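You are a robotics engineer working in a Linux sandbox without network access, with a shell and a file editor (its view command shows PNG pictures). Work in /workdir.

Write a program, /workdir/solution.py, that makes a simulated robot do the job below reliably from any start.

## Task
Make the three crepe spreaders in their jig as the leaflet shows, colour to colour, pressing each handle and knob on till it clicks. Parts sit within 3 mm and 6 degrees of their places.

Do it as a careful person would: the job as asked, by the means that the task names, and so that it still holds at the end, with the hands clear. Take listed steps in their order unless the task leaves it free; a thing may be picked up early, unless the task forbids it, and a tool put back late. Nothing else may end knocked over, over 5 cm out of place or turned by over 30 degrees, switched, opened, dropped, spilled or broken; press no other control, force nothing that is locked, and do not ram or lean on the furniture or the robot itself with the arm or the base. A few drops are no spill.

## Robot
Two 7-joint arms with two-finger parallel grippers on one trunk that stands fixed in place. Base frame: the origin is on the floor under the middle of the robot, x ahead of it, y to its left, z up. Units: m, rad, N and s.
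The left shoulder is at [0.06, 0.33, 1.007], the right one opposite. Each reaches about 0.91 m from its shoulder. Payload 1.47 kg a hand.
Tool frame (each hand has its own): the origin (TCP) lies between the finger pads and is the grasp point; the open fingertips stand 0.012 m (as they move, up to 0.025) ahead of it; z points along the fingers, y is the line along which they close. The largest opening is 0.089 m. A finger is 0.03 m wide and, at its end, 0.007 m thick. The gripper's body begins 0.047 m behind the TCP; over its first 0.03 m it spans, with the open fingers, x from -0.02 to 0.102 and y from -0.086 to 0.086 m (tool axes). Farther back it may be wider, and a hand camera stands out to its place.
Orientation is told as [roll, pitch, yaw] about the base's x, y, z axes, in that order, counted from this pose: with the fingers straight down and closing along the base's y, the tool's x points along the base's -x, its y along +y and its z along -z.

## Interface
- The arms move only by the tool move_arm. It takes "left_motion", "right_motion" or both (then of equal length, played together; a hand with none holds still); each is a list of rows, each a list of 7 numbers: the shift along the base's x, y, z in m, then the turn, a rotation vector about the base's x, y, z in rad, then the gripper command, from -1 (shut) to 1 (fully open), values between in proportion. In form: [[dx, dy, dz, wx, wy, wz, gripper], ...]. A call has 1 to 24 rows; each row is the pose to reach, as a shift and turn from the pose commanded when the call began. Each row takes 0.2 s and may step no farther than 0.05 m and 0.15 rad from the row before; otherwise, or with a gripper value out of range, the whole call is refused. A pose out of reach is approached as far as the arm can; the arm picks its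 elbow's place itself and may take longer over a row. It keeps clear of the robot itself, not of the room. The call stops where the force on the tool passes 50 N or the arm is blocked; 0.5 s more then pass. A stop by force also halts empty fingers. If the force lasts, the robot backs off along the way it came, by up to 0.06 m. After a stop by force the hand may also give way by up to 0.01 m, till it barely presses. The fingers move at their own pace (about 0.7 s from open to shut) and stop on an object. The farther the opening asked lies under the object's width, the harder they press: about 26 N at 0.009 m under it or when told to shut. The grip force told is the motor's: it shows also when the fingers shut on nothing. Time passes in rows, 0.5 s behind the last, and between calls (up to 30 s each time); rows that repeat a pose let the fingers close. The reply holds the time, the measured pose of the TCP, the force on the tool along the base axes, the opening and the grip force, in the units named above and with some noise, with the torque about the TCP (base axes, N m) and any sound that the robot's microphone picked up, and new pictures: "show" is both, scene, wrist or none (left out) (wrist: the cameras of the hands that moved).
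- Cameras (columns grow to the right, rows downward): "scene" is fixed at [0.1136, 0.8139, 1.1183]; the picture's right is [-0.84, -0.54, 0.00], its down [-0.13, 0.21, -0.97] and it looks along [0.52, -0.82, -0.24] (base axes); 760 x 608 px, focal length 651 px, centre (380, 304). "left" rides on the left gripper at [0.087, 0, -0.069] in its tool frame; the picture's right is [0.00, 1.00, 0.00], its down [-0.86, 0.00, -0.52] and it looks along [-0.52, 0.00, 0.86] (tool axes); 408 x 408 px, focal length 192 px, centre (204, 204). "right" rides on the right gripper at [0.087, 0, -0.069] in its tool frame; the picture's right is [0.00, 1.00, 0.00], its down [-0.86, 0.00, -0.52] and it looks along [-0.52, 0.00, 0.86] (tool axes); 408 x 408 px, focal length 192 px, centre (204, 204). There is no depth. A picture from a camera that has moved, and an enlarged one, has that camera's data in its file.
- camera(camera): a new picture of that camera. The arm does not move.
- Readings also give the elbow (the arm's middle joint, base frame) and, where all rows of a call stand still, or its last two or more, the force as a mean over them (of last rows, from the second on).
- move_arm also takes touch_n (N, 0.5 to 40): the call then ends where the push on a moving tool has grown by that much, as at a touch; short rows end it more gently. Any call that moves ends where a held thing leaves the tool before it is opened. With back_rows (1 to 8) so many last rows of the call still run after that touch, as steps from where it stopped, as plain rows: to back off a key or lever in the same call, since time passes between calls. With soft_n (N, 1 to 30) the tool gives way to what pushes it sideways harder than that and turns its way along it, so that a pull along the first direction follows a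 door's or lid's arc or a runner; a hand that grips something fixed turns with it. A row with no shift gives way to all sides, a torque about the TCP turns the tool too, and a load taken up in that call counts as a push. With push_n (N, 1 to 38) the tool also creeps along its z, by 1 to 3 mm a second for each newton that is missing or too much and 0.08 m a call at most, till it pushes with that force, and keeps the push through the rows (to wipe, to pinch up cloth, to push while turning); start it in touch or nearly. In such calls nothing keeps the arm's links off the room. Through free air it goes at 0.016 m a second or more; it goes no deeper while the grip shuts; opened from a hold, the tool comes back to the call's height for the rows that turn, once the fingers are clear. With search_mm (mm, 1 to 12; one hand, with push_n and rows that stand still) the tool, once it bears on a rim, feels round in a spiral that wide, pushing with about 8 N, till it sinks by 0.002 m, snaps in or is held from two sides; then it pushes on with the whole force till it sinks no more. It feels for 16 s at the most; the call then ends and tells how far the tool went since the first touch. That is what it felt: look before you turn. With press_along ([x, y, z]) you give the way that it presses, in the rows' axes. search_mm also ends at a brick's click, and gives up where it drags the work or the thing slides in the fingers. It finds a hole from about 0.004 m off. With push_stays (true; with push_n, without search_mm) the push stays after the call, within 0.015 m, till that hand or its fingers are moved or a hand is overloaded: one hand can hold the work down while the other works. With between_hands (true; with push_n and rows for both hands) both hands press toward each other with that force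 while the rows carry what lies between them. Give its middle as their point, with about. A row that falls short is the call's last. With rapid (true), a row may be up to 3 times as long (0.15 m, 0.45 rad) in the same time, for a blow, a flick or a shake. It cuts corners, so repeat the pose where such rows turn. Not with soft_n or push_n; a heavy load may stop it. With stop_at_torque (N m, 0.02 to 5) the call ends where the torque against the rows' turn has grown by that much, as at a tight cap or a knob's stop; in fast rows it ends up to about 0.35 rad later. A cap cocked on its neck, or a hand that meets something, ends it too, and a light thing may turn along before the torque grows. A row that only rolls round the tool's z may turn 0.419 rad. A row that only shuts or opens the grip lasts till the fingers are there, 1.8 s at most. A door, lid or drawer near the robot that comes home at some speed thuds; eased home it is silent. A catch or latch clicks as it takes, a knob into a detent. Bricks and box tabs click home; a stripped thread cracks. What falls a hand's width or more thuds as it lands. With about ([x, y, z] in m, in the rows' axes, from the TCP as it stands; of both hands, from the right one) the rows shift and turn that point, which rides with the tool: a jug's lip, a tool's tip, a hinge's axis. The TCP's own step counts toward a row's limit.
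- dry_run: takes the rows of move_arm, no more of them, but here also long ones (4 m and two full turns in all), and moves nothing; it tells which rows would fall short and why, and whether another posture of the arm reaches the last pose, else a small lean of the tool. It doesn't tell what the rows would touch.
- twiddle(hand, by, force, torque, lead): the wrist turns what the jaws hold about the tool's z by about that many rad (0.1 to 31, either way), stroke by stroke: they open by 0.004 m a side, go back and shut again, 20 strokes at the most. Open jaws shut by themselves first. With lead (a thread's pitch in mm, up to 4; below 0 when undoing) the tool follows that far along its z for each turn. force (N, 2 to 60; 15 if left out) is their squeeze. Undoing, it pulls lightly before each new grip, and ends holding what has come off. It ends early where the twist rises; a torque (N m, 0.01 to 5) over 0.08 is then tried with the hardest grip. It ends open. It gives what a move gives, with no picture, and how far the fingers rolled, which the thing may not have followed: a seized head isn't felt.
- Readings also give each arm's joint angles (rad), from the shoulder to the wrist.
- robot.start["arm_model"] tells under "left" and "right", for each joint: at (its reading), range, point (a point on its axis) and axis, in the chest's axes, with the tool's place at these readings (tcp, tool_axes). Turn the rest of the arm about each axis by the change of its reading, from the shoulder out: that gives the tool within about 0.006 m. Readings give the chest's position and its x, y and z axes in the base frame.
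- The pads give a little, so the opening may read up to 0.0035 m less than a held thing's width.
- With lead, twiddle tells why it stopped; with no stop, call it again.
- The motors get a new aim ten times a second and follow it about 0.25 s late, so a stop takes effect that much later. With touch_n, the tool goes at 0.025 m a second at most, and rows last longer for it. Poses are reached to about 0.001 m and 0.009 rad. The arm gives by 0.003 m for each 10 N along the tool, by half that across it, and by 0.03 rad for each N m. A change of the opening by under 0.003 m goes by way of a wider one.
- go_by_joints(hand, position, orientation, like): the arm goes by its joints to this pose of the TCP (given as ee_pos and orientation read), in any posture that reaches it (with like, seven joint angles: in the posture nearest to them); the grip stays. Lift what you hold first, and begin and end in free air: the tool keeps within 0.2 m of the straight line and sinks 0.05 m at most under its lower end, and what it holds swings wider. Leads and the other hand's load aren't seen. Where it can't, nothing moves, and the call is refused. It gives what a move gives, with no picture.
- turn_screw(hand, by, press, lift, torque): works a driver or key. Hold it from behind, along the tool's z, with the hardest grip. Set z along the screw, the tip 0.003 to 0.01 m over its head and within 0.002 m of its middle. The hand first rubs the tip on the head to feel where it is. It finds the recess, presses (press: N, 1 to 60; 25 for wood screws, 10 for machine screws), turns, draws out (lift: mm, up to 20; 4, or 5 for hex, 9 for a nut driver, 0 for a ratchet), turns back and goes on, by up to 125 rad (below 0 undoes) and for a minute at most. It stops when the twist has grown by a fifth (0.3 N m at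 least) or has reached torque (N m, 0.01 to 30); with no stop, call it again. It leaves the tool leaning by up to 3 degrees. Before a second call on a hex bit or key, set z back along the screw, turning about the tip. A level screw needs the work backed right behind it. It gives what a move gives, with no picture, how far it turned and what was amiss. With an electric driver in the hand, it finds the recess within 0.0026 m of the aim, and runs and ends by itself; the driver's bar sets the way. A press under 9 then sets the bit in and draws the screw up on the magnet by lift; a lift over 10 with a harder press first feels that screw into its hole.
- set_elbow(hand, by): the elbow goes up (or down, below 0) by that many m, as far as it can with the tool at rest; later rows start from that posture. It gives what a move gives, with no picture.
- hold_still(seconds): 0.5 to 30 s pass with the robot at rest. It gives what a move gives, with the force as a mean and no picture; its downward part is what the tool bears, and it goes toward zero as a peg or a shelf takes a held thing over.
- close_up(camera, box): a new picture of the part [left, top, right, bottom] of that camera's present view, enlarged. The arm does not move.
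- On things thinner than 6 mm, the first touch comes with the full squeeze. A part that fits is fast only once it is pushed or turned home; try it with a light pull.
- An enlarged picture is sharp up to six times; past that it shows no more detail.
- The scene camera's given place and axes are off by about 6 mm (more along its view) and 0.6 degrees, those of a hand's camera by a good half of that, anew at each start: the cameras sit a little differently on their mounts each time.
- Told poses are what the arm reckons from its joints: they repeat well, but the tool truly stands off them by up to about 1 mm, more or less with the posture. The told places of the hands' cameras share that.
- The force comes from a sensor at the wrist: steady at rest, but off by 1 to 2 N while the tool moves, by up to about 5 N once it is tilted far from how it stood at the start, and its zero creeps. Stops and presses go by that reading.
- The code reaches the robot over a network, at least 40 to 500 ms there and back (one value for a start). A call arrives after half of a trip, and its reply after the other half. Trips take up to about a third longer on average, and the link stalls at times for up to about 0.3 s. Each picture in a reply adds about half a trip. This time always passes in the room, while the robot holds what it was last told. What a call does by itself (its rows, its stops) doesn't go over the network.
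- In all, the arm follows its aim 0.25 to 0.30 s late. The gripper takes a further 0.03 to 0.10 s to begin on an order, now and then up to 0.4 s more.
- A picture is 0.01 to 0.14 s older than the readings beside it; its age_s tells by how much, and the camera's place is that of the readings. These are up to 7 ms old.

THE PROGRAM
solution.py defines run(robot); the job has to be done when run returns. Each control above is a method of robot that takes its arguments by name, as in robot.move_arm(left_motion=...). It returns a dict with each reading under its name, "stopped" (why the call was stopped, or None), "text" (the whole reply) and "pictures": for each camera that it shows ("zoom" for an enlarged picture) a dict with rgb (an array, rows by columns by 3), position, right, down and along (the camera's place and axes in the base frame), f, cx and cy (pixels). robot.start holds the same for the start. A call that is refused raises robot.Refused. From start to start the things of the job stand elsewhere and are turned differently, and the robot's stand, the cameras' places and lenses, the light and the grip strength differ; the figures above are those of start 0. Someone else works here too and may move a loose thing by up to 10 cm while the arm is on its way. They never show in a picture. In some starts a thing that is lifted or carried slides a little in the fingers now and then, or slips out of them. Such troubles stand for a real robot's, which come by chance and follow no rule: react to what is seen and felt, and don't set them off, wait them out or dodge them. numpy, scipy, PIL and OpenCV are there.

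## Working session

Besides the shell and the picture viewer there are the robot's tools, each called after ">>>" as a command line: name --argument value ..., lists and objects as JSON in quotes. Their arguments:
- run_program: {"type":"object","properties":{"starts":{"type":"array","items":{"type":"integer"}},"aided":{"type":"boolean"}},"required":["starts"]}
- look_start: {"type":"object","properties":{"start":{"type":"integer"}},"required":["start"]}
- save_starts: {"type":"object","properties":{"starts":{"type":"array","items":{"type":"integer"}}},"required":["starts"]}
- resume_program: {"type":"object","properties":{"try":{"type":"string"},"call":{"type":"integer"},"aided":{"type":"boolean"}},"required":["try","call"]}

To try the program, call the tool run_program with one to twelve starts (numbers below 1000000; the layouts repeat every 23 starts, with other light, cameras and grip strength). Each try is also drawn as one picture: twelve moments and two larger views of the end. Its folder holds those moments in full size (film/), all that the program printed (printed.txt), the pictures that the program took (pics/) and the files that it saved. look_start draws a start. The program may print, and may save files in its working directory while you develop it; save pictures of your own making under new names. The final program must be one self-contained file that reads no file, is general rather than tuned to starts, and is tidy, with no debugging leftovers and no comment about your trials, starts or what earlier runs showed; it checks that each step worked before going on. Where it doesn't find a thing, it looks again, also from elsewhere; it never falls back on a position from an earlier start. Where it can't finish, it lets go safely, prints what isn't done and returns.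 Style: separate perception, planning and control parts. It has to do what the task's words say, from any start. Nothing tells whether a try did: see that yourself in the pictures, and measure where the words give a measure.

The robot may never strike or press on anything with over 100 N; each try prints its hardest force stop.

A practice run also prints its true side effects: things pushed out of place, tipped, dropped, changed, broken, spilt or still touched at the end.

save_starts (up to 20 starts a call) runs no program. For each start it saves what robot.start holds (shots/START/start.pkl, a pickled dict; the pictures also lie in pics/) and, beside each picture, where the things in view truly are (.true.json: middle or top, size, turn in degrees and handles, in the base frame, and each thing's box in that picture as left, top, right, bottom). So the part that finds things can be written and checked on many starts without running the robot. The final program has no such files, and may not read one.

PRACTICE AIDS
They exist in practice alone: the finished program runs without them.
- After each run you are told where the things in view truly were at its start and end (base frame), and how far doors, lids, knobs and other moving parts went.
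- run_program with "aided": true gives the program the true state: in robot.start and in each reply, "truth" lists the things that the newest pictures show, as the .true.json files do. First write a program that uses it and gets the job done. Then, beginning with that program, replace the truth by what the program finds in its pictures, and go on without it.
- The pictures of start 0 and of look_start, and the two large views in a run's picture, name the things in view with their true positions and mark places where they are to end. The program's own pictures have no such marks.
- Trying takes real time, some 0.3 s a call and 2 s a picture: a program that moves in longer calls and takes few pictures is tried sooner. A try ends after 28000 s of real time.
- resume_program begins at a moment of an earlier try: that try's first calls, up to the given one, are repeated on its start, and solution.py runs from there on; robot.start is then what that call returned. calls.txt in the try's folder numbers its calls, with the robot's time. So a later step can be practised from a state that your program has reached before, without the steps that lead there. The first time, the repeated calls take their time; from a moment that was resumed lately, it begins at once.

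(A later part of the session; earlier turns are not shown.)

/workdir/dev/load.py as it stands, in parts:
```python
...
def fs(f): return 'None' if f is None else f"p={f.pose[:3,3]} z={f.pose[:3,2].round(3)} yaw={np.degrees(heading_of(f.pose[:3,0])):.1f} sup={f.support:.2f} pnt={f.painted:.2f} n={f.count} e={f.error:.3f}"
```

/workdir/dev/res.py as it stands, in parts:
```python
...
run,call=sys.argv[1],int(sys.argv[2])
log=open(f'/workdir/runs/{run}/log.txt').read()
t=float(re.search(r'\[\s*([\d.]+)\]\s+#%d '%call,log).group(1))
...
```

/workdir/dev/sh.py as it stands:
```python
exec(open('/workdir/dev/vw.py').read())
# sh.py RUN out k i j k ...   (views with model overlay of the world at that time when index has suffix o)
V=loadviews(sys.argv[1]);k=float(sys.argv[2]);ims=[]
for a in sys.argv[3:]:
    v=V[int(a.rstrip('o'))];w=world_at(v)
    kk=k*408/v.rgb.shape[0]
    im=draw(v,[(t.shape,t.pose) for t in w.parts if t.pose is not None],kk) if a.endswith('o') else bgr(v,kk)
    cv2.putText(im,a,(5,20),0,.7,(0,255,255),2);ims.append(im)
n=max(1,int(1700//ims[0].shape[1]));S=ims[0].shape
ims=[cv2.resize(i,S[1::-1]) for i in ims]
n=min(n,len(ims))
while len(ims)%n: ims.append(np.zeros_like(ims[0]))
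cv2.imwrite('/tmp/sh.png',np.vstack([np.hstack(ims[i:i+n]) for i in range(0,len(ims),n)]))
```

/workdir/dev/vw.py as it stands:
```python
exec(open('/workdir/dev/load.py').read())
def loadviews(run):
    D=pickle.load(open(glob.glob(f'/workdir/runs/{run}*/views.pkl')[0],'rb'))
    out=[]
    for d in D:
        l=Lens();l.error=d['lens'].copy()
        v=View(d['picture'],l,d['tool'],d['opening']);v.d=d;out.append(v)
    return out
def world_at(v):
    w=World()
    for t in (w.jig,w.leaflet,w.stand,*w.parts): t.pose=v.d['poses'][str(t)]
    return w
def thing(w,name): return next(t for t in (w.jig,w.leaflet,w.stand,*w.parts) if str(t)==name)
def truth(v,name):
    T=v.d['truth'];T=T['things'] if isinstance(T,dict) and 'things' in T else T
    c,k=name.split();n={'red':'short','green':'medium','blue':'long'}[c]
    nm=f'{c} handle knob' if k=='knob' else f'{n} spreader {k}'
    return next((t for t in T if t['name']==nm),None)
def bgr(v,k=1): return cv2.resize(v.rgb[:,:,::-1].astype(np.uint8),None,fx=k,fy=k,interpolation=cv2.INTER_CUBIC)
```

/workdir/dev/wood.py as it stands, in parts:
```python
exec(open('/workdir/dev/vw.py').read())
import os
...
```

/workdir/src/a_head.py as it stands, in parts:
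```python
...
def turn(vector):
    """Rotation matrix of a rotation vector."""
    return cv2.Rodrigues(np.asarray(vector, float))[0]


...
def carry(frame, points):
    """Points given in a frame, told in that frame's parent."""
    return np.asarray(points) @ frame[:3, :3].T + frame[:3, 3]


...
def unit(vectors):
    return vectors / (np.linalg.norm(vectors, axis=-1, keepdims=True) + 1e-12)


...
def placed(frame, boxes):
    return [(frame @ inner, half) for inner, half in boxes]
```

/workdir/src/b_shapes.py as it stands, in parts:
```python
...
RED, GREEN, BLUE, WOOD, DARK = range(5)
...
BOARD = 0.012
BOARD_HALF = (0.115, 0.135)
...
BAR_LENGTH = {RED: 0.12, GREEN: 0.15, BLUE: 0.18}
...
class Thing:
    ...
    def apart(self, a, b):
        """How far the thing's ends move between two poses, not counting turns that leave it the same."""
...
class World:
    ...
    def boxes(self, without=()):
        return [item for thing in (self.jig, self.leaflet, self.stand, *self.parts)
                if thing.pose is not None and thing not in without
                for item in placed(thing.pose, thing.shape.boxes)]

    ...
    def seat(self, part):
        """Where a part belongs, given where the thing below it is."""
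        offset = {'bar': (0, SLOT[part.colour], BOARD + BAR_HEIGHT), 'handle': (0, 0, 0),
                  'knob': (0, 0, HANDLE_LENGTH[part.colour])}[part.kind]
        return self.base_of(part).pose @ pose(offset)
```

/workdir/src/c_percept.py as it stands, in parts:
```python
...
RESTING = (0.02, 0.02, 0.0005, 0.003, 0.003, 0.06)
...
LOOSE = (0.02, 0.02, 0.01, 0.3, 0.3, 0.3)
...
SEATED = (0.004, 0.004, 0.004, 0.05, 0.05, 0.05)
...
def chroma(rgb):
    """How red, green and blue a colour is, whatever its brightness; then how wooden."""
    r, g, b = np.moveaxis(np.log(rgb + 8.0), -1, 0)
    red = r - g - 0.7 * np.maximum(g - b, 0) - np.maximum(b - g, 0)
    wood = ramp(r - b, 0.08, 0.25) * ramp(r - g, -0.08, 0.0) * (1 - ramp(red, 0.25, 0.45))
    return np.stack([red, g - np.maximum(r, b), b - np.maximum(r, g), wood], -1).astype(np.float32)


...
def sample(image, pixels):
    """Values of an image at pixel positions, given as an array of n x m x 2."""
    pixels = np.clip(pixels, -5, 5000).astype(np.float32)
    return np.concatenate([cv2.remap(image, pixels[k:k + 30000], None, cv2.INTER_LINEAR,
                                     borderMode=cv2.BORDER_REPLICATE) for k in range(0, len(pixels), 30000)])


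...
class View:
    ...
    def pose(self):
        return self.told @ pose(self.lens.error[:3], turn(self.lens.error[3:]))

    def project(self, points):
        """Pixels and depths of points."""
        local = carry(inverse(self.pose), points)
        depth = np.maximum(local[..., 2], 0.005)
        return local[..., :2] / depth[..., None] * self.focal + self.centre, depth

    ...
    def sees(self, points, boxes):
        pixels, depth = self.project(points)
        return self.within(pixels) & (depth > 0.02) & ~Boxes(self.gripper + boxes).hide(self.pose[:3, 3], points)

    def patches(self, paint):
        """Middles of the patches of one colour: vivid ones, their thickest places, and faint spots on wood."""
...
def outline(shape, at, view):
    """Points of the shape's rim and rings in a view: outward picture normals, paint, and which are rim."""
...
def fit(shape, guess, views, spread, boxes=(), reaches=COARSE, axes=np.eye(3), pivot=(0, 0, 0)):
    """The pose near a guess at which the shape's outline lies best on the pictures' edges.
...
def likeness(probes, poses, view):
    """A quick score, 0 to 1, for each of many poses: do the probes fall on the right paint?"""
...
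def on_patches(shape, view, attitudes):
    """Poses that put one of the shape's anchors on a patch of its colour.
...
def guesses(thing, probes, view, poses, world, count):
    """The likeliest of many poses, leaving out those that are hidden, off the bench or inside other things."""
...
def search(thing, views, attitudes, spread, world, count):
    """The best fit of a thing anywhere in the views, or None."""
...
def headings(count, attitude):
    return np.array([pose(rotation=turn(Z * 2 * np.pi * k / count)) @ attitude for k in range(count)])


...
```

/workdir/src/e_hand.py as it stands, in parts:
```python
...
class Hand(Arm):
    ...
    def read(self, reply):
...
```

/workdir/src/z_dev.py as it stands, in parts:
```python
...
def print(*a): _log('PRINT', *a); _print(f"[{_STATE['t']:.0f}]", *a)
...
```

View /workdir/runs/015_start64/film.png

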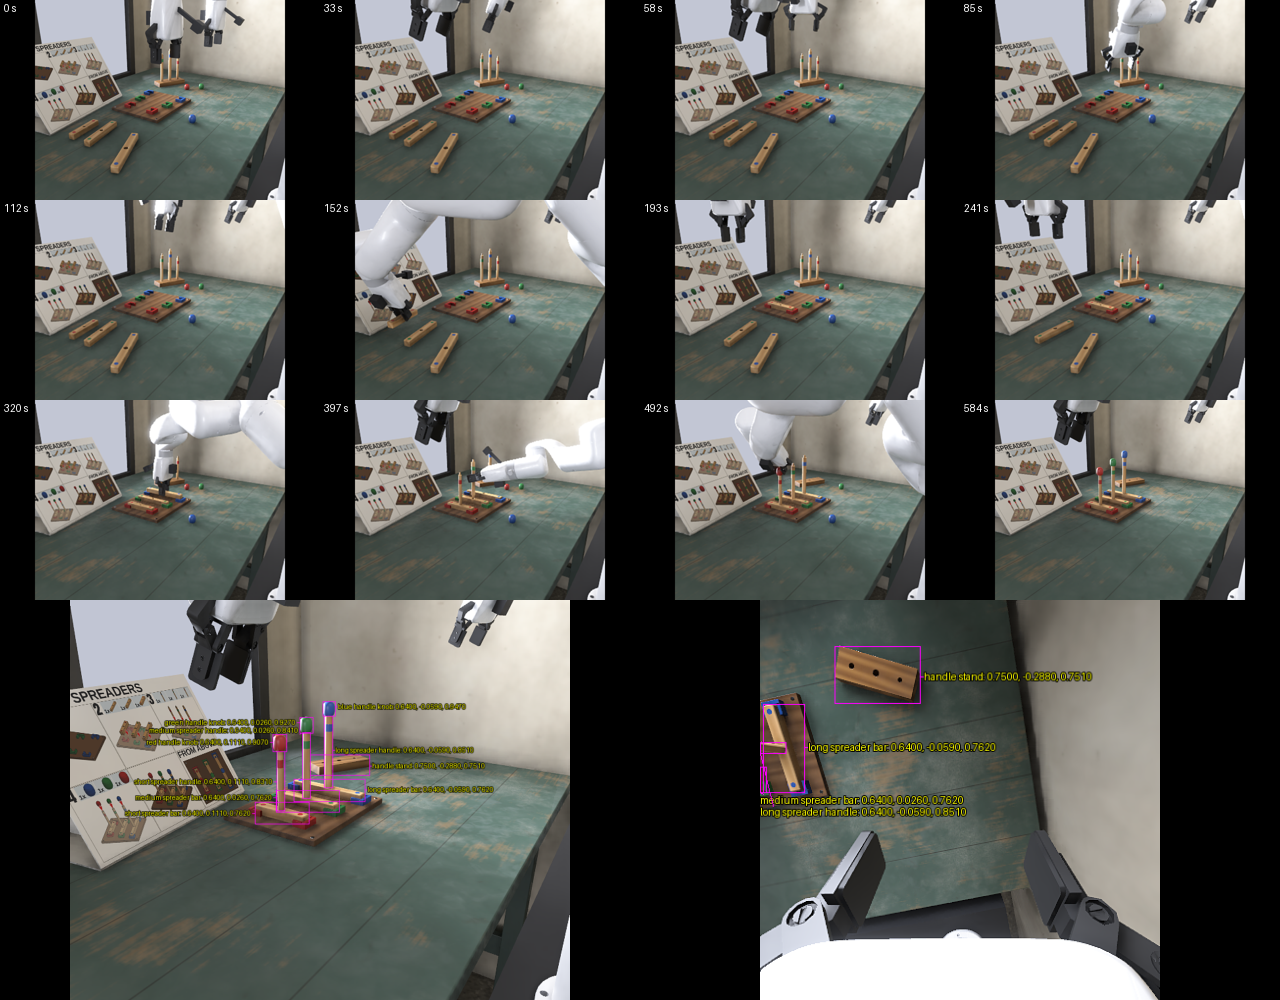

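```bash
cd /workdir && export OMP_NUM_THREADS=1 OPENBLAS_NUM_THREADS=1 && cat > dev/sharp.py <<'E'
exec(open('/workdir/dev/vw.py').read())
import os,re
def sharp(part,at,view,boxes):
    points,normals,paint,rim=outline(part.shape,at,view)
    P=carry(at,points);ok=rim&view.sees(P,boxes)
    if ok.sum()<10: return None
    px=view.project(P[ok])[0]
    i,o=(sample(view.soft,(px+k*normals[ok])[None])[0] for k in (-2,2))
    c=np.abs(i-o).sum(-1)/(i+o+20).sum(-1)
    return np.percentile(c,[15,25,35,50])
T=[];F=[];S=[]
for run in sorted(os.listdir('/workdir/runs')):
    if not run.startswith(('014','015')): continue
    V=loadviews(run)
    for l in open(f'/workdir/runs/{run}/log.txt'):
        m=re.search(r'(find_anyhow|find_bare_bar) (\w+ bar) v\[(\d+)\] p=\[(.*?)\] z=\[(.*?)\] yaw=(\S+) .*TRUE c=\[(.*?)\]',l)
        if not m: continue
        v=V[int(m.group(3))];w=world_at(v);p=thing(w,m.group(2));f=lambda s:np.array([float(x) for x in s.replace(',',' ').split()])
        z=unit(f(m.group(5)));y=np.radians(float(m.group(6)));x=np.array([np.cos(y),np.sin(y),0]);x[2]=-(x@z)/z[2] if abs(z[2])>.3 else 0;x=unit(x-z*(x@z))
        at=pose(f(m.group(4)),np.column_stack([x,np.cross(z,x),z]))
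        g=fit(p.shape,at,[v],LOOSE,w.boxes([p]),pivot=p.middle)
        s=sharp(p,g.pose,v,w.boxes([p]))
        if s is None: continue
        tp=v.project(f(m.group(7)))[0];good=np.linalg.norm(v.project(carry(g.pose,p.middle))[0]-tp)<12
        (T if good else F).append((run[:3]+run[9:]+':'+m.group(3),s,g.support,g.error))
    for v in V[-3:]:
        if v.focal>250: continue
        w=world_at(v)
        for p in w.bars.values():
            if p.pose is not None and p.apart(p.pose,w.seat(p))<.004:
                g=fit(p.shape,p.pose,[v],SEATED,w.boxes([p]),pivot=p.middle);s=sharp(p,g.pose,v,w.boxes([p]))
                if s is not None: S.append((run[:3]+run[9:],s,g.support,g.error))
for n,A,sg in (('true',T,1),('seated',S,1),('false',F,-1)):
    print(n,len(A),np.percentile([a[1] for a in A],[5,50,95],axis=0).round(3).tolist())
    for a in sorted(A,key=lambda a:sg*a[1][1])[:9]: print('  ',a[0],a[1].round(3),round(a[2],2),round(a[3],2))
E
python3 dev/sharp.py
```

```text
true 68 [[0.036, 0.069, 0.08, 0.207], [0.26, 0.307, 0.327, 0.35], [0.376, 0.401, 0.425, 0.45]]
   01453:58 [0.041 0.045 0.054 0.115] 0.42 0.73
   01455:48 [0.051 0.065 0.079 0.227] 0.67 0.49
   01455:22 [0.049 0.068 0.084 0.248] 0.67 0.5
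   01455:54 [0.061 0.069 0.091 0.257] 0.7 0.48
   01455:24 [0.049 0.07  0.078 0.212] 0.7 0.49
   01455:20 [0.048 0.07  0.083 0.163] 0.77 0.45
   01455:44 [0.057 0.072 0.09  0.27 ] 0.69 0.52
   01455:50 [0.055 0.072 0.077 0.206] 0.74 0.46
   01455:38 [0.057 0.072 0.101 0.244] 0.66 0.51
seated 151 [[0.047, 0.062, 0.093, 0.146], [0.201, 0.23, 0.266, 0.298], [0.301, 0.327, 0.353, 0.383]]
   01556 [0.002 0.004 0.006 0.016] 0.11 0.93
   01556 [0.003 0.006 0.009 0.017] 0.14 0.89
   01556 [0.005 0.007 0.011 0.015] 0.23 0.85
   01449 [0.036 0.047 0.083 0.129] 0.8 0.53
   01563 [0.044 0.052 0.055 0.156] 0.79 0.48
   01563 [0.048 0.054 0.089 0.12 ] 0.91 0.4
   01449 [0.048 0.058 0.083 0.139] 0.79 0.44
   01447 [0.046 0.058 0.071 0.153] 0.93 0.36
   01559 [0.048 0.067 0.12  0.243] 0.96 0.3
false 43 [[0.013, 0.042, 0.058, 0.074], [0.057, 0.088, 0.138, 0.195], [0.221, 0.296, 0.315, 0.354]]
   01447:29 [0.018 0.366 0.385 0.414] 0.8 0.24
   01447:53 [0.04  0.331 0.345 0.386] 0.83 0.27
   01563:33 [0.278 0.297 0.315 0.335] 0.99 0.13
   01447:38 [0.012 0.287 0.314 0.332] 0.8 0.27
   01563:28 [0.237 0.253 0.26  0.282] 0.95 0.14
   01563:32 [0.204 0.232 0.244 0.26 ] 0.97 0.22
   01563:30 [0.223 0.23  0.247 0.27 ] 0.93 0.14
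   01556:42 [0.122 0.205 0.29  0.355] 0.86 0.25
   01556:55 [0.092 0.172 0.208 0.228] 0.92 0.17
```

```bash
cd /workdir && export OMP_NUM_THREADS=1 OPENBLAS_NUM_THREADS=1 && python3 - <<'E'
s=open('dev/sharp.py').read()
a=s.index('def sharp');b=s.index('T=[]')
s=s[:a]+'''def sharp(part,at,view,boxes):
    world=w
    spine=carry(at,part.middle+np.outer(np.linspace(-.9,.9,12),X*BAR_LENGTH[part.colour]/2))+Z*part.width/2
    spine=spine[view.sees(spine,boxes)]
    if len(spine)<4: return None
    board=carry(world.jig.pose,[(x*BOARD_HALF[0],y*BOARD_HALF[1],BOARD+.001) for x,y in product(np.linspace(-.95,.95,24),repeat=2)])
    board=board[view.sees(board,boxes+placed(at,part.shape.boxes))]
    if not len(board): return None
    eye=view.pose[:3,3]
    near=np.linalg.norm(unit(board-eye)[:,None]-unit(spine-eye),axis=-1).min(1)<.03/np.linalg.norm(spine-eye,axis=1).mean()
    if near.sum()<8: return None
    i,o=(sample(view.soft,view.project(p)[0][None])[0].sum(-1) for p in (spine,board[near]))
    return np.array([near.sum(),np.median(i)/np.median(o),np.median(i)/np.percentile(o,75)])
'''+s[b:]
open('dev/sharp2.py','w').write(s)
E
python3 dev/sharp2.py
```

```text
true 4 [[23.2, 0.736, 0.493], [31.0, 1.694, 1.519], [55.8, 2.694, 1.732]]
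   01453:58 [60.     0.575  0.328] 0.42 0.73
   01453:19 [30.     1.645  1.428] 0.98 0.27
   01453:20 [32.     1.744  1.61 ] 0.99 0.2
   01453:79 [22.     2.862  1.753] 0.91 0.19
seated 147 [[31.0, 1.543, 1.362], [49.0, 1.925, 1.734], [73.0, 2.302, 2.085]]
   01556 [92.     0.9    0.828] 0.23 0.85
   01556 [76.     0.991  0.928] 0.11 0.93
   01556 [73.     0.997  0.906] 0.14 0.89
   01450 [43.     1.459  1.183] 1.0 0.3
   01563 [45.     1.491  1.428] 0.95 0.27
   01450 [43.     1.495  1.41 ] 1.0 0.23
   01450 [45.     1.511  1.416] 1.0 0.2
   01450 [53.     1.54   1.415] 1.0 0.27
   01563 [45.     1.55   1.434] 0.91 0.4
false 30 [[14.45, 0.85, 0.758], [36.5, 1.141, 1.031], [74.0, 1.224, 1.117]]
   01556:42 [83.     2.251  1.828] 0.86 0.25
   01556:70 [40.     1.225  1.116] 0.86 0.32
   01556:57 [44.     1.224  1.099] 0.85 0.29
   01556:54 [44.     1.21   1.084] 0.83 0.34
   01563:21 [29.    1.21  1.11] 0.88 0.33
   01556:61 [39.     1.202  1.091] 0.79 0.39
   01563:20 [30.     1.193  1.118] 0.86 0.34
   01556:37 [32.     1.191  1.113] 0.95 0.18
   01556:64 [36.     1.189  1.076] 0.7 0.56
```

```bash
cd /workdir && export OMP_NUM_THREADS=1 OPENBLAS_NUM_THREADS=1 && grep -v "^\[ *[0-9.]*\]    #" runs/015_start63/log.txt | awk '{t=substr($0,2,6)+0} t<=205' | grep "bar" | sed -e 's/array(//g; s/  */ /g; s/v\[1, 2, 3, 4, 5, 6, 7, 8/v[..8/' | cut -c1-200; python3 dev/sh.py 015_start63 1.0 1 3 5 7 
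```

```text
[ 17.2] find_upright red bar v[1, 2] p=[0.702 0.5205 0.76 ] z=[ 0. -0. 1.] yaw=76.6 sup=0.88 pnt=0.75 n=99 e=0.48 TRUE c=[0.699, 0.52, 0.75] tilt=0 err=[3. 0.5 0. ] (0.8s)
[ 17.2] find_upright green bar v[1, 2] None TRUE c=[0.566, 0.517, 0.75] tilt=0 (0.8s)
[ 17.2] find_upright blue bar v[1, 2] p=[0.6623 0.3435 0.761 ] z=[0. 0. 1.] yaw=-156.7 sup=0.65 pnt=0.78 n=162 e=0.67 TRUE c=[0.661, 0.345, 0.75] tilt=0 err=[ 1.3 -1.5 1. ] (1.4s)
[ 27.7] find_again red bar v[1, 2, 3, 4] p=[0.7037 0.5202 0.7601] z=[ 0. -0. 1.] yaw=76.3 sup=0.65 pnt=0.63 n=150 e=0.61 TRUE c=[0.699, 0.52, 0.75] tilt=0 err=[4.7 0.2 0.1] (0.1s)
[ 27.7] find_upright green bar v[1, 2, 3, 4] None TRUE c=[0.566, 0.517, 0.75] tilt=0 (0.9s)
[ 27.7] find_again blue bar v[1, 2, 3, 4] p=[0.6637 0.3426 0.762 ] z=[0. 0. 1.] yaw=-156.6 sup=0.65 pnt=0.60 n=251 e=0.62 TRUE c=[0.661, 0.345, 0.75] tilt=0 err=[ 2.7 -2.4 2. ] (0.2s)
[ 41.9] find_again red bar v[1, 2, 3, 4, 5, 6] p=[0.7031 0.5209 0.7605] z=[ 0. -0. 1.] yaw=76.2 sup=0.64 pnt=0.58 n=225 e=0.62 TRUE c=[0.699, 0.52, 0.75] tilt=0 err=[4.1 0.9 0.5] (0.2s)
[ 41.9] find_upright green bar v[1, 2, 3, 4, 5, 6] None TRUE c=[0.566, 0.517, 0.75] tilt=0 (1.7s)
[ 41.9] find_again blue bar v[1, 2, 3, 4, 5, 6] None TRUE c=[0.661, 0.345, 0.75] tilt=0 (0.1s)
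[ 41.9] find_upright blue bar v[1, 2, 3, 4, 5, 6] p=[0.6629 0.3438 0.7619] z=[-0. 0. 1.] yaw=23.4 sup=0.60 pnt=0.58 n=391 e=0.68 TRUE c=[0.661, 0.345, 0.75] tilt=0 err=[ 1.9 -1.2 1.9] (2.0s)
[ 54.8] find_again red bar v[1, 2, 3, 4, 5, 6, 7] p=[0.7029 0.5209 0.7609] z=[ 0. -0.001 1. ] yaw=76.2 sup=0.65 pnt=0.59 n=230 e=0.62 TRUE c=[0.699, 0.52, 0.75] tilt=0 err=[3.9 0.9 0.9] (0.5s)
[ 54.8] find_upright green bar v[1, 2, 3, 4, 5, 6, 7] None TRUE c=[0.566, 0.517, 0.75] tilt=0 (6.2s)
[ 54.8] find_again blue bar v[1, 2, 3, 4, 5, 6, 7] p=[0.6619 0.3431 0.7629] z=[0. 0. 1.] yaw=23.4 sup=0.66 pnt=0.58 n=519 e=0.63 TRUE c=[0.661, 0.345, 0.75] tilt=0 err=[ 0.9 -1.9 2.9] (0.5s)
[ 159.1] find_again red bar v[..8, 9, 10, 11, 12, 13, 14, 15, 16, 17] p=[0.6989 0.5192 0.7603] z=[ 0.001 -0.001 1. ] yaw=76.0 sup=0.78 pnt=0.68 n=407 e=0.57 TRUE c=[0.699, 0.52, 0.75] tilt=0 err=[-0.1
[ 159.1] find_upright green bar v[..8, 9, 10, 11, 12, 13, 14, 15, 16, 17] None TRUE c=[0.566, 0.517, 0.75] tilt=0 (3.4s)
[ 159.1] find_again blue bar v[..8, 9, 10, 11, 12, 13, 14, 15, 16, 17] p=[0.6608 0.3452 0.7607] z=[0.002 0.002 1. ] yaw=23.1 sup=0.81 pnt=0.69 n=1541 e=0.50 TRUE c=[0.661, 0.345, 0.75] tilt=0 err=[-0.
[ 159.1] FIND green bar
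[ 183.8] find_anyhow green bar v[18] None TRUE c=[0.566, 0.517, 0.75] tilt=0 (1.3s)
[ 183.8] find_bare_bar green bar v[18] None TRUE c=[0.566, 0.517, 0.75] tilt=0 (1.1s)
[ 194.8] find_anyhow green bar v[19] None TRUE c=[0.566, 0.517, 0.75] tilt=0 (1.3s)
[ 194.8] find_bare_bar green bar v[19] None TRUE c=[0.566, 0.517, 0.75] tilt=0 (0.7s)
```

View /tmp/sh.png

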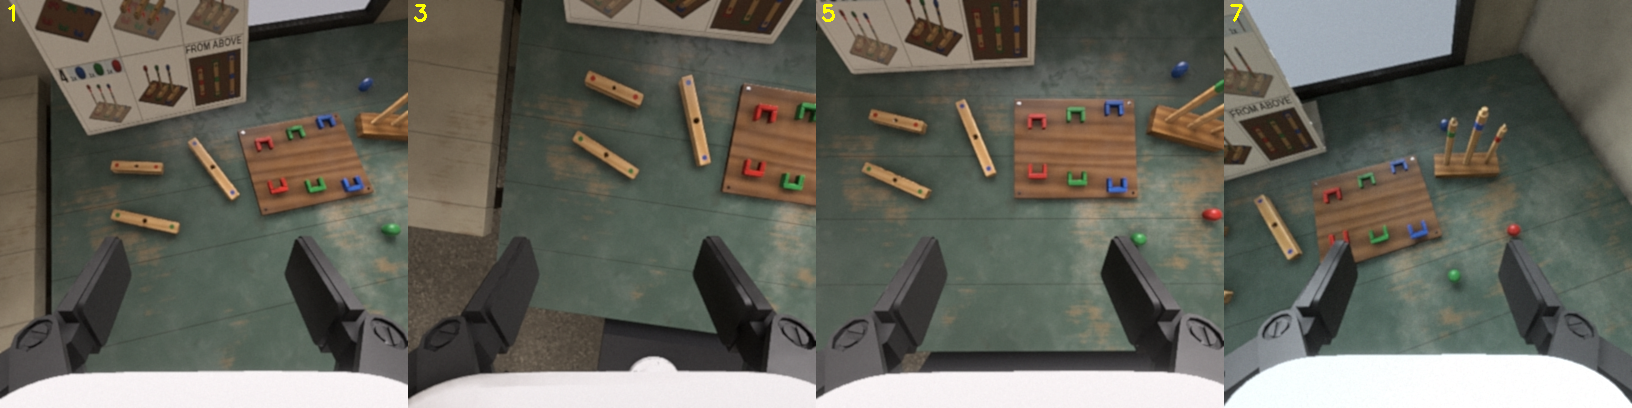

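```bash
cd /workdir && export OMP_NUM_THREADS=1 OPENBLAS_NUM_THREADS=1 && cat > /tmp/t3.py <<'E'
exec(open('/workdir/dev/vw.py').read())
V=loadviews('015_start63');w=world_at(V[38]);at=world_at(V[38]).bars[GREEN].pose;at=pose((.566,.517,.76),turn(Z*np.radians(66.2)))
p=w.bars[GREEN]
for i in (1,3,5):
    v=V[i];v.lens.error=V[37].lens.error
    for s in (-1,1):
        px=v.project(carry(at,X*s*.061))[0];x,y=px.round().astype(int);L=v.chroma[...,GREEN]
        print(i,px.round(),L[y-1:y+2,x-1:x+2].max().round(2),(L-cv2.blur(L,(11,11)))[y-1:y+2,x-1:x+2].max().round(2),cv2.blur(v.chroma[...,WOOD],(9,9))[y,x].round(2),np.linalg.norm(v.patches(GREEN)-px,axis=1).min().round(1))
    print(fs(fit(p.shape,at,[v],RESTING,w.boxes([p]),pivot=p.middle)))
E
python3 /tmp/t3.py
```

```text
1 [171. 226.] 0.12 0.29 0.95 0.4
1 [117. 214.] 0.09 0.28 0.96 55.7
p=[0.5662 0.5169 0.76  ] z=[0. 0. 1.] yaw=66.1 sup=0.89 pnt=0.77 n=110 e=0.476
3 [223. 170.] 0.18 0.34 0.92 0.5
3 [172. 138.] 0.2 0.38 0.91 0.3
p=[0.5663 0.5168 0.76  ] z=[ 0. -0.  1.] yaw=66.1 sup=0.90 pnt=0.73 n=114 e=0.407
5 [104. 191.] 0.14 0.32 0.93 0.2
5 [ 52. 168.] 0.11 0.28 0.95 0.3
p=[0.5655 0.5175 0.76  ] z=[-0.  0.  1.] yaw=66.2 sup=0.90 pnt=0.97 n=114 e=0.550
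```

```bash
cd /workdir && export OMP_NUM_THREADS=1 OPENBLAS_NUM_THREADS=1 && cat > /tmp/t3.py <<'E'
exec(open('/workdir/dev/vw.py').read())
V=loadviews('015_start63');w=world_at(V[17]);p=w.bars[GREEN];print(p.pose)
att=headings(180,pose(Z*.76))
for i in (1,3,5):
    v=V[i];v.lens.error=V[37].lens.error
    P=on_patches(p.shape,v,att);s=likeness(p.shape.probes,P,v)
    for g in guesses(p,p.shape.probes,v,P,w,8): print(i,g[:3,3],likeness(p.shape.probes,g[None],v),fs(fit(p.shape,g,[v],RESTING,w.boxes([p]),pivot=p.middle)))
    k=np.linalg.norm(P[:,:2,3]-(.566,.517),axis=1)<.006;print('true',s[k].max())
E
python3 /tmp/t3.py
```

```text
None
1 [0.5652 0.5168 0.76  ] [0.6748] p=[0.5661 0.5169 0.76  ] z=[0. 0. 1.] yaw=-113.9 sup=0.90 pnt=0.81 n=112 e=0.475
1 [0.6369 0.1263 0.76  ] [0.669] p=[0.6372 0.1266 0.76  ] z=[ 0. -0.  1.] yaw=-163.4 sup=0.27 pnt=0.70 n=19 e=0.785
1 [0.6997 0.0489 0.76  ] [0.667] p=[0.7001 0.0467 0.76  ] z=[ 0. -0.  1.] yaw=88.2 sup=0.19 pnt=0.19 n=15 e=0.840
1 [0.5385 0.0517 0.76  ] [0.6633] p=[0.539  0.0545 0.76  ] z=[ 0. -0.  1.] yaw=70.1 sup=0.16 pnt=0.18 n=12 e=0.900
1 [0.6392 0.1116 0.76  ] [0.6619] p=[0.6346 0.1117 0.76  ] z=[-0. -0.  1.] yaw=-177.4 sup=0.27 pnt=0.68 n=18 e=0.789
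1 [0.6387 0.112  0.76  ] [0.6608] p=[0.6392 0.111  0.76  ] z=[-0.  0.  1.] yaw=-2.2 sup=0.32 pnt=0.81 n=21 e=0.815
1 [0.5432 0.1965 0.76  ] [0.65] p=[0.5427 0.1933 0.76  ] z=[-0.  0.  1.] yaw=-64.8 sup=0.20 pnt=0.28 n=16 e=0.864
1 [0.5385 0.1677 0.76  ] [0.6469] p=[0.5403 0.1689 0.76  ] z=[-0.  0.  1.] yaw=-71.0 sup=0.15 pnt=0.21 n=15 e=0.909
true 0.6747519019487742
3 [0.5654 0.5175 0.76  ] [0.8093] p=[0.5663 0.5168 0.76  ] z=[ 0. -0.  1.] yaw=66.1 sup=0.88 pnt=0.69 n=112 e=0.405
3 [0.5659 0.5179 0.76  ] [0.8038] p=[0.5663 0.5168 0.76  ] z=[ 0. -0.  1.] yaw=-113.9 sup=0.89 pnt=0.71 n=113 e=0.404
3 [0.5489 0.1948 0.76  ] [0.6875] p=[0.5491 0.1998 0.76  ] z=[-0.  0.  1.] yaw=-61.9 sup=0.26 pnt=0.32 n=24 e=0.833
3 [0.5385 0.1771 0.76  ] [0.6793] p=[0.5415 0.1774 0.76  ] z=[-0.  0.  1.] yaw=106.8 sup=0.16 pnt=0.23 n=14 e=0.909
3 [0.6383 0.1298 0.76  ] [0.6763] p=[0.6371 0.1317 0.76  ] z=[-0.  0.  1.] yaw=-13.6 sup=0.34 pnt=0.71 n=24 e=0.732
3 [0.6386 0.1272 0.76  ] [0.6723] p=[0.637  0.1316 0.76  ] z=[-0.  0.  1.] yaw=166.3 sup=0.34 pnt=0.71 n=24 e=0.736
3 [0.6402 0.1239 0.76  ] [0.6666] p=[0.643  0.1222 0.76  ] z=[0. 0. 1.] yaw=-165.1 sup=0.11 pnt=0.36 n=8 e=0.913
3 [0.6365 0.1151 0.76  ] [0.664] p=[0.6378 0.1164 0.76  ] z=[0. 0. 1.] yaw=0.4 sup=0.35 pnt=0.70 n=24 e=0.782
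true 0.8092960268259048
5 [0.566  0.5174 0.76  ] [0.7285] p=[0.5655 0.5175 0.76  ] z=[-0.  0.  1.] yaw=-113.8 sup=0.90 pnt=0.97 n=114 e=0.554
5 [0.5652 0.5169 0.76  ] [0.705] p=[0.5655 0.5175 0.76  ] z=[-0.  0.  1.] yaw=66.2 sup=0.92 pnt=0.99 n=116 e=0.554
5 [0.6374 0.1417 0.76  ] [0.6612] p=[0.6415 0.1421 0.76  ] z=[-0. -0.  1.] yaw=-179.6 sup=0.23 pnt=0.76 n=15 e=0.856
5 [0.6384 0.1412 0.76  ] [0.6603] p=[0.6403 0.1416 0.76  ] z=[0. 0. 1.] yaw=-0.1 sup=0.22 pnt=0.76 n=15 e=0.828
5 [0.6387 0.1111 0.76  ] [0.6536] p=[0.6404 0.111  0.76  ] z=[-0. -0.  1.] yaw=-0.5 sup=0.21 pnt=0.63 n=15 e=0.855
5 [0.6402 0.1265 0.76  ] [0.6527] p=[0.6418 0.1252 0.76  ] z=[-0. -0.  1.] yaw=13.7 sup=0.22 pnt=0.47 n=17 e=0.923
5 [0.6997 0.0501 0.76  ] [0.6376] p=[0.7006 0.0526 0.76  ] z=[-0. -0.  1.] yaw=89.7 sup=0.28 pnt=0.38 n=25 e=0.773
5 [0.5478 0.1956 0.76  ] [0.6301] p=[0.5478 0.1951 0.76  ] z=[-0.  0.  1.] yaw=-60.3 sup=0.21 pnt=0.40 n=20 e=0.842
true 0.7284725211762093
```

```bash
cd /workdir && export OMP_NUM_THREADS=1 OPENBLAS_NUM_THREADS=1 && cat > /tmp/t3.py <<'E'
exec(open('/workdir/dev/vw.py').read())
V=loadviews('015_start63');w=world_at(V[18]);p=w.bars[GREEN];at=pose((.566,.517,.76),turn(Z*np.radians(66.2)))
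L={v.d['side']:v.lens.error for v in V};print(L)
for v in V: v.lens.error=L[v.d['side']]
print(fs(fit(p.shape,at,V[1:18],RESTING,w.boxes([p]),pivot=p.middle)))
for i in range(1,18):
    f=fit(p.shape,at,[V[i]],RESTING,w.boxes([p]),pivot=p.middle)
    if f.count: print(i,fs(f),f.coloured)
E
python3 /tmp/t3.py
```

```text
{'left': array([-0.0019,  0.0047,  0.0078,  0.0062,  0.0006,  0.004 ]), 'right': array([ 0.0005, -0.0013, -0.0015, -0.0046, -0.0011,  0.0025])}
p=[0.5663 0.517  0.7598] z=[0. 0. 1.] yaw=66.2 sup=0.77 pnt=0.52 n=435 e=0.551
1 p=[0.5662 0.5169 0.76  ] z=[0. 0. 1.] yaw=66.1 sup=0.89 pnt=0.77 n=110 e=0.476 37
3 p=[0.5663 0.5168 0.76  ] z=[ 0. -0.  1.] yaw=66.1 sup=0.90 pnt=0.73 n=114 e=0.407 35
5 p=[0.5655 0.5175 0.76  ] z=[-0.  0.  1.] yaw=66.2 sup=0.90 pnt=0.97 n=114 e=0.550 47
6 p=[0.5686 0.5193 0.76  ] z=[0. 0. 1.] yaw=66.3 sup=1.00 pnt=0.85 n=6 e=0.163 0
7 p=[0.5686 0.5191 0.76  ] z=[-0.  0.  1.] yaw=66.5 sup=1.00 pnt=0.85 n=5 e=0.162 0
8 p=[0.567  0.5174 0.76  ] z=[0. 0. 1.] yaw=66.3 sup=0.43 pnt=0.05 n=49 e=0.687 2
14 p=[0.5661 0.5163 0.76  ] z=[0. 0. 1.] yaw=66.3 sup=0.62 pnt=0.04 n=41 e=0.493 0
```

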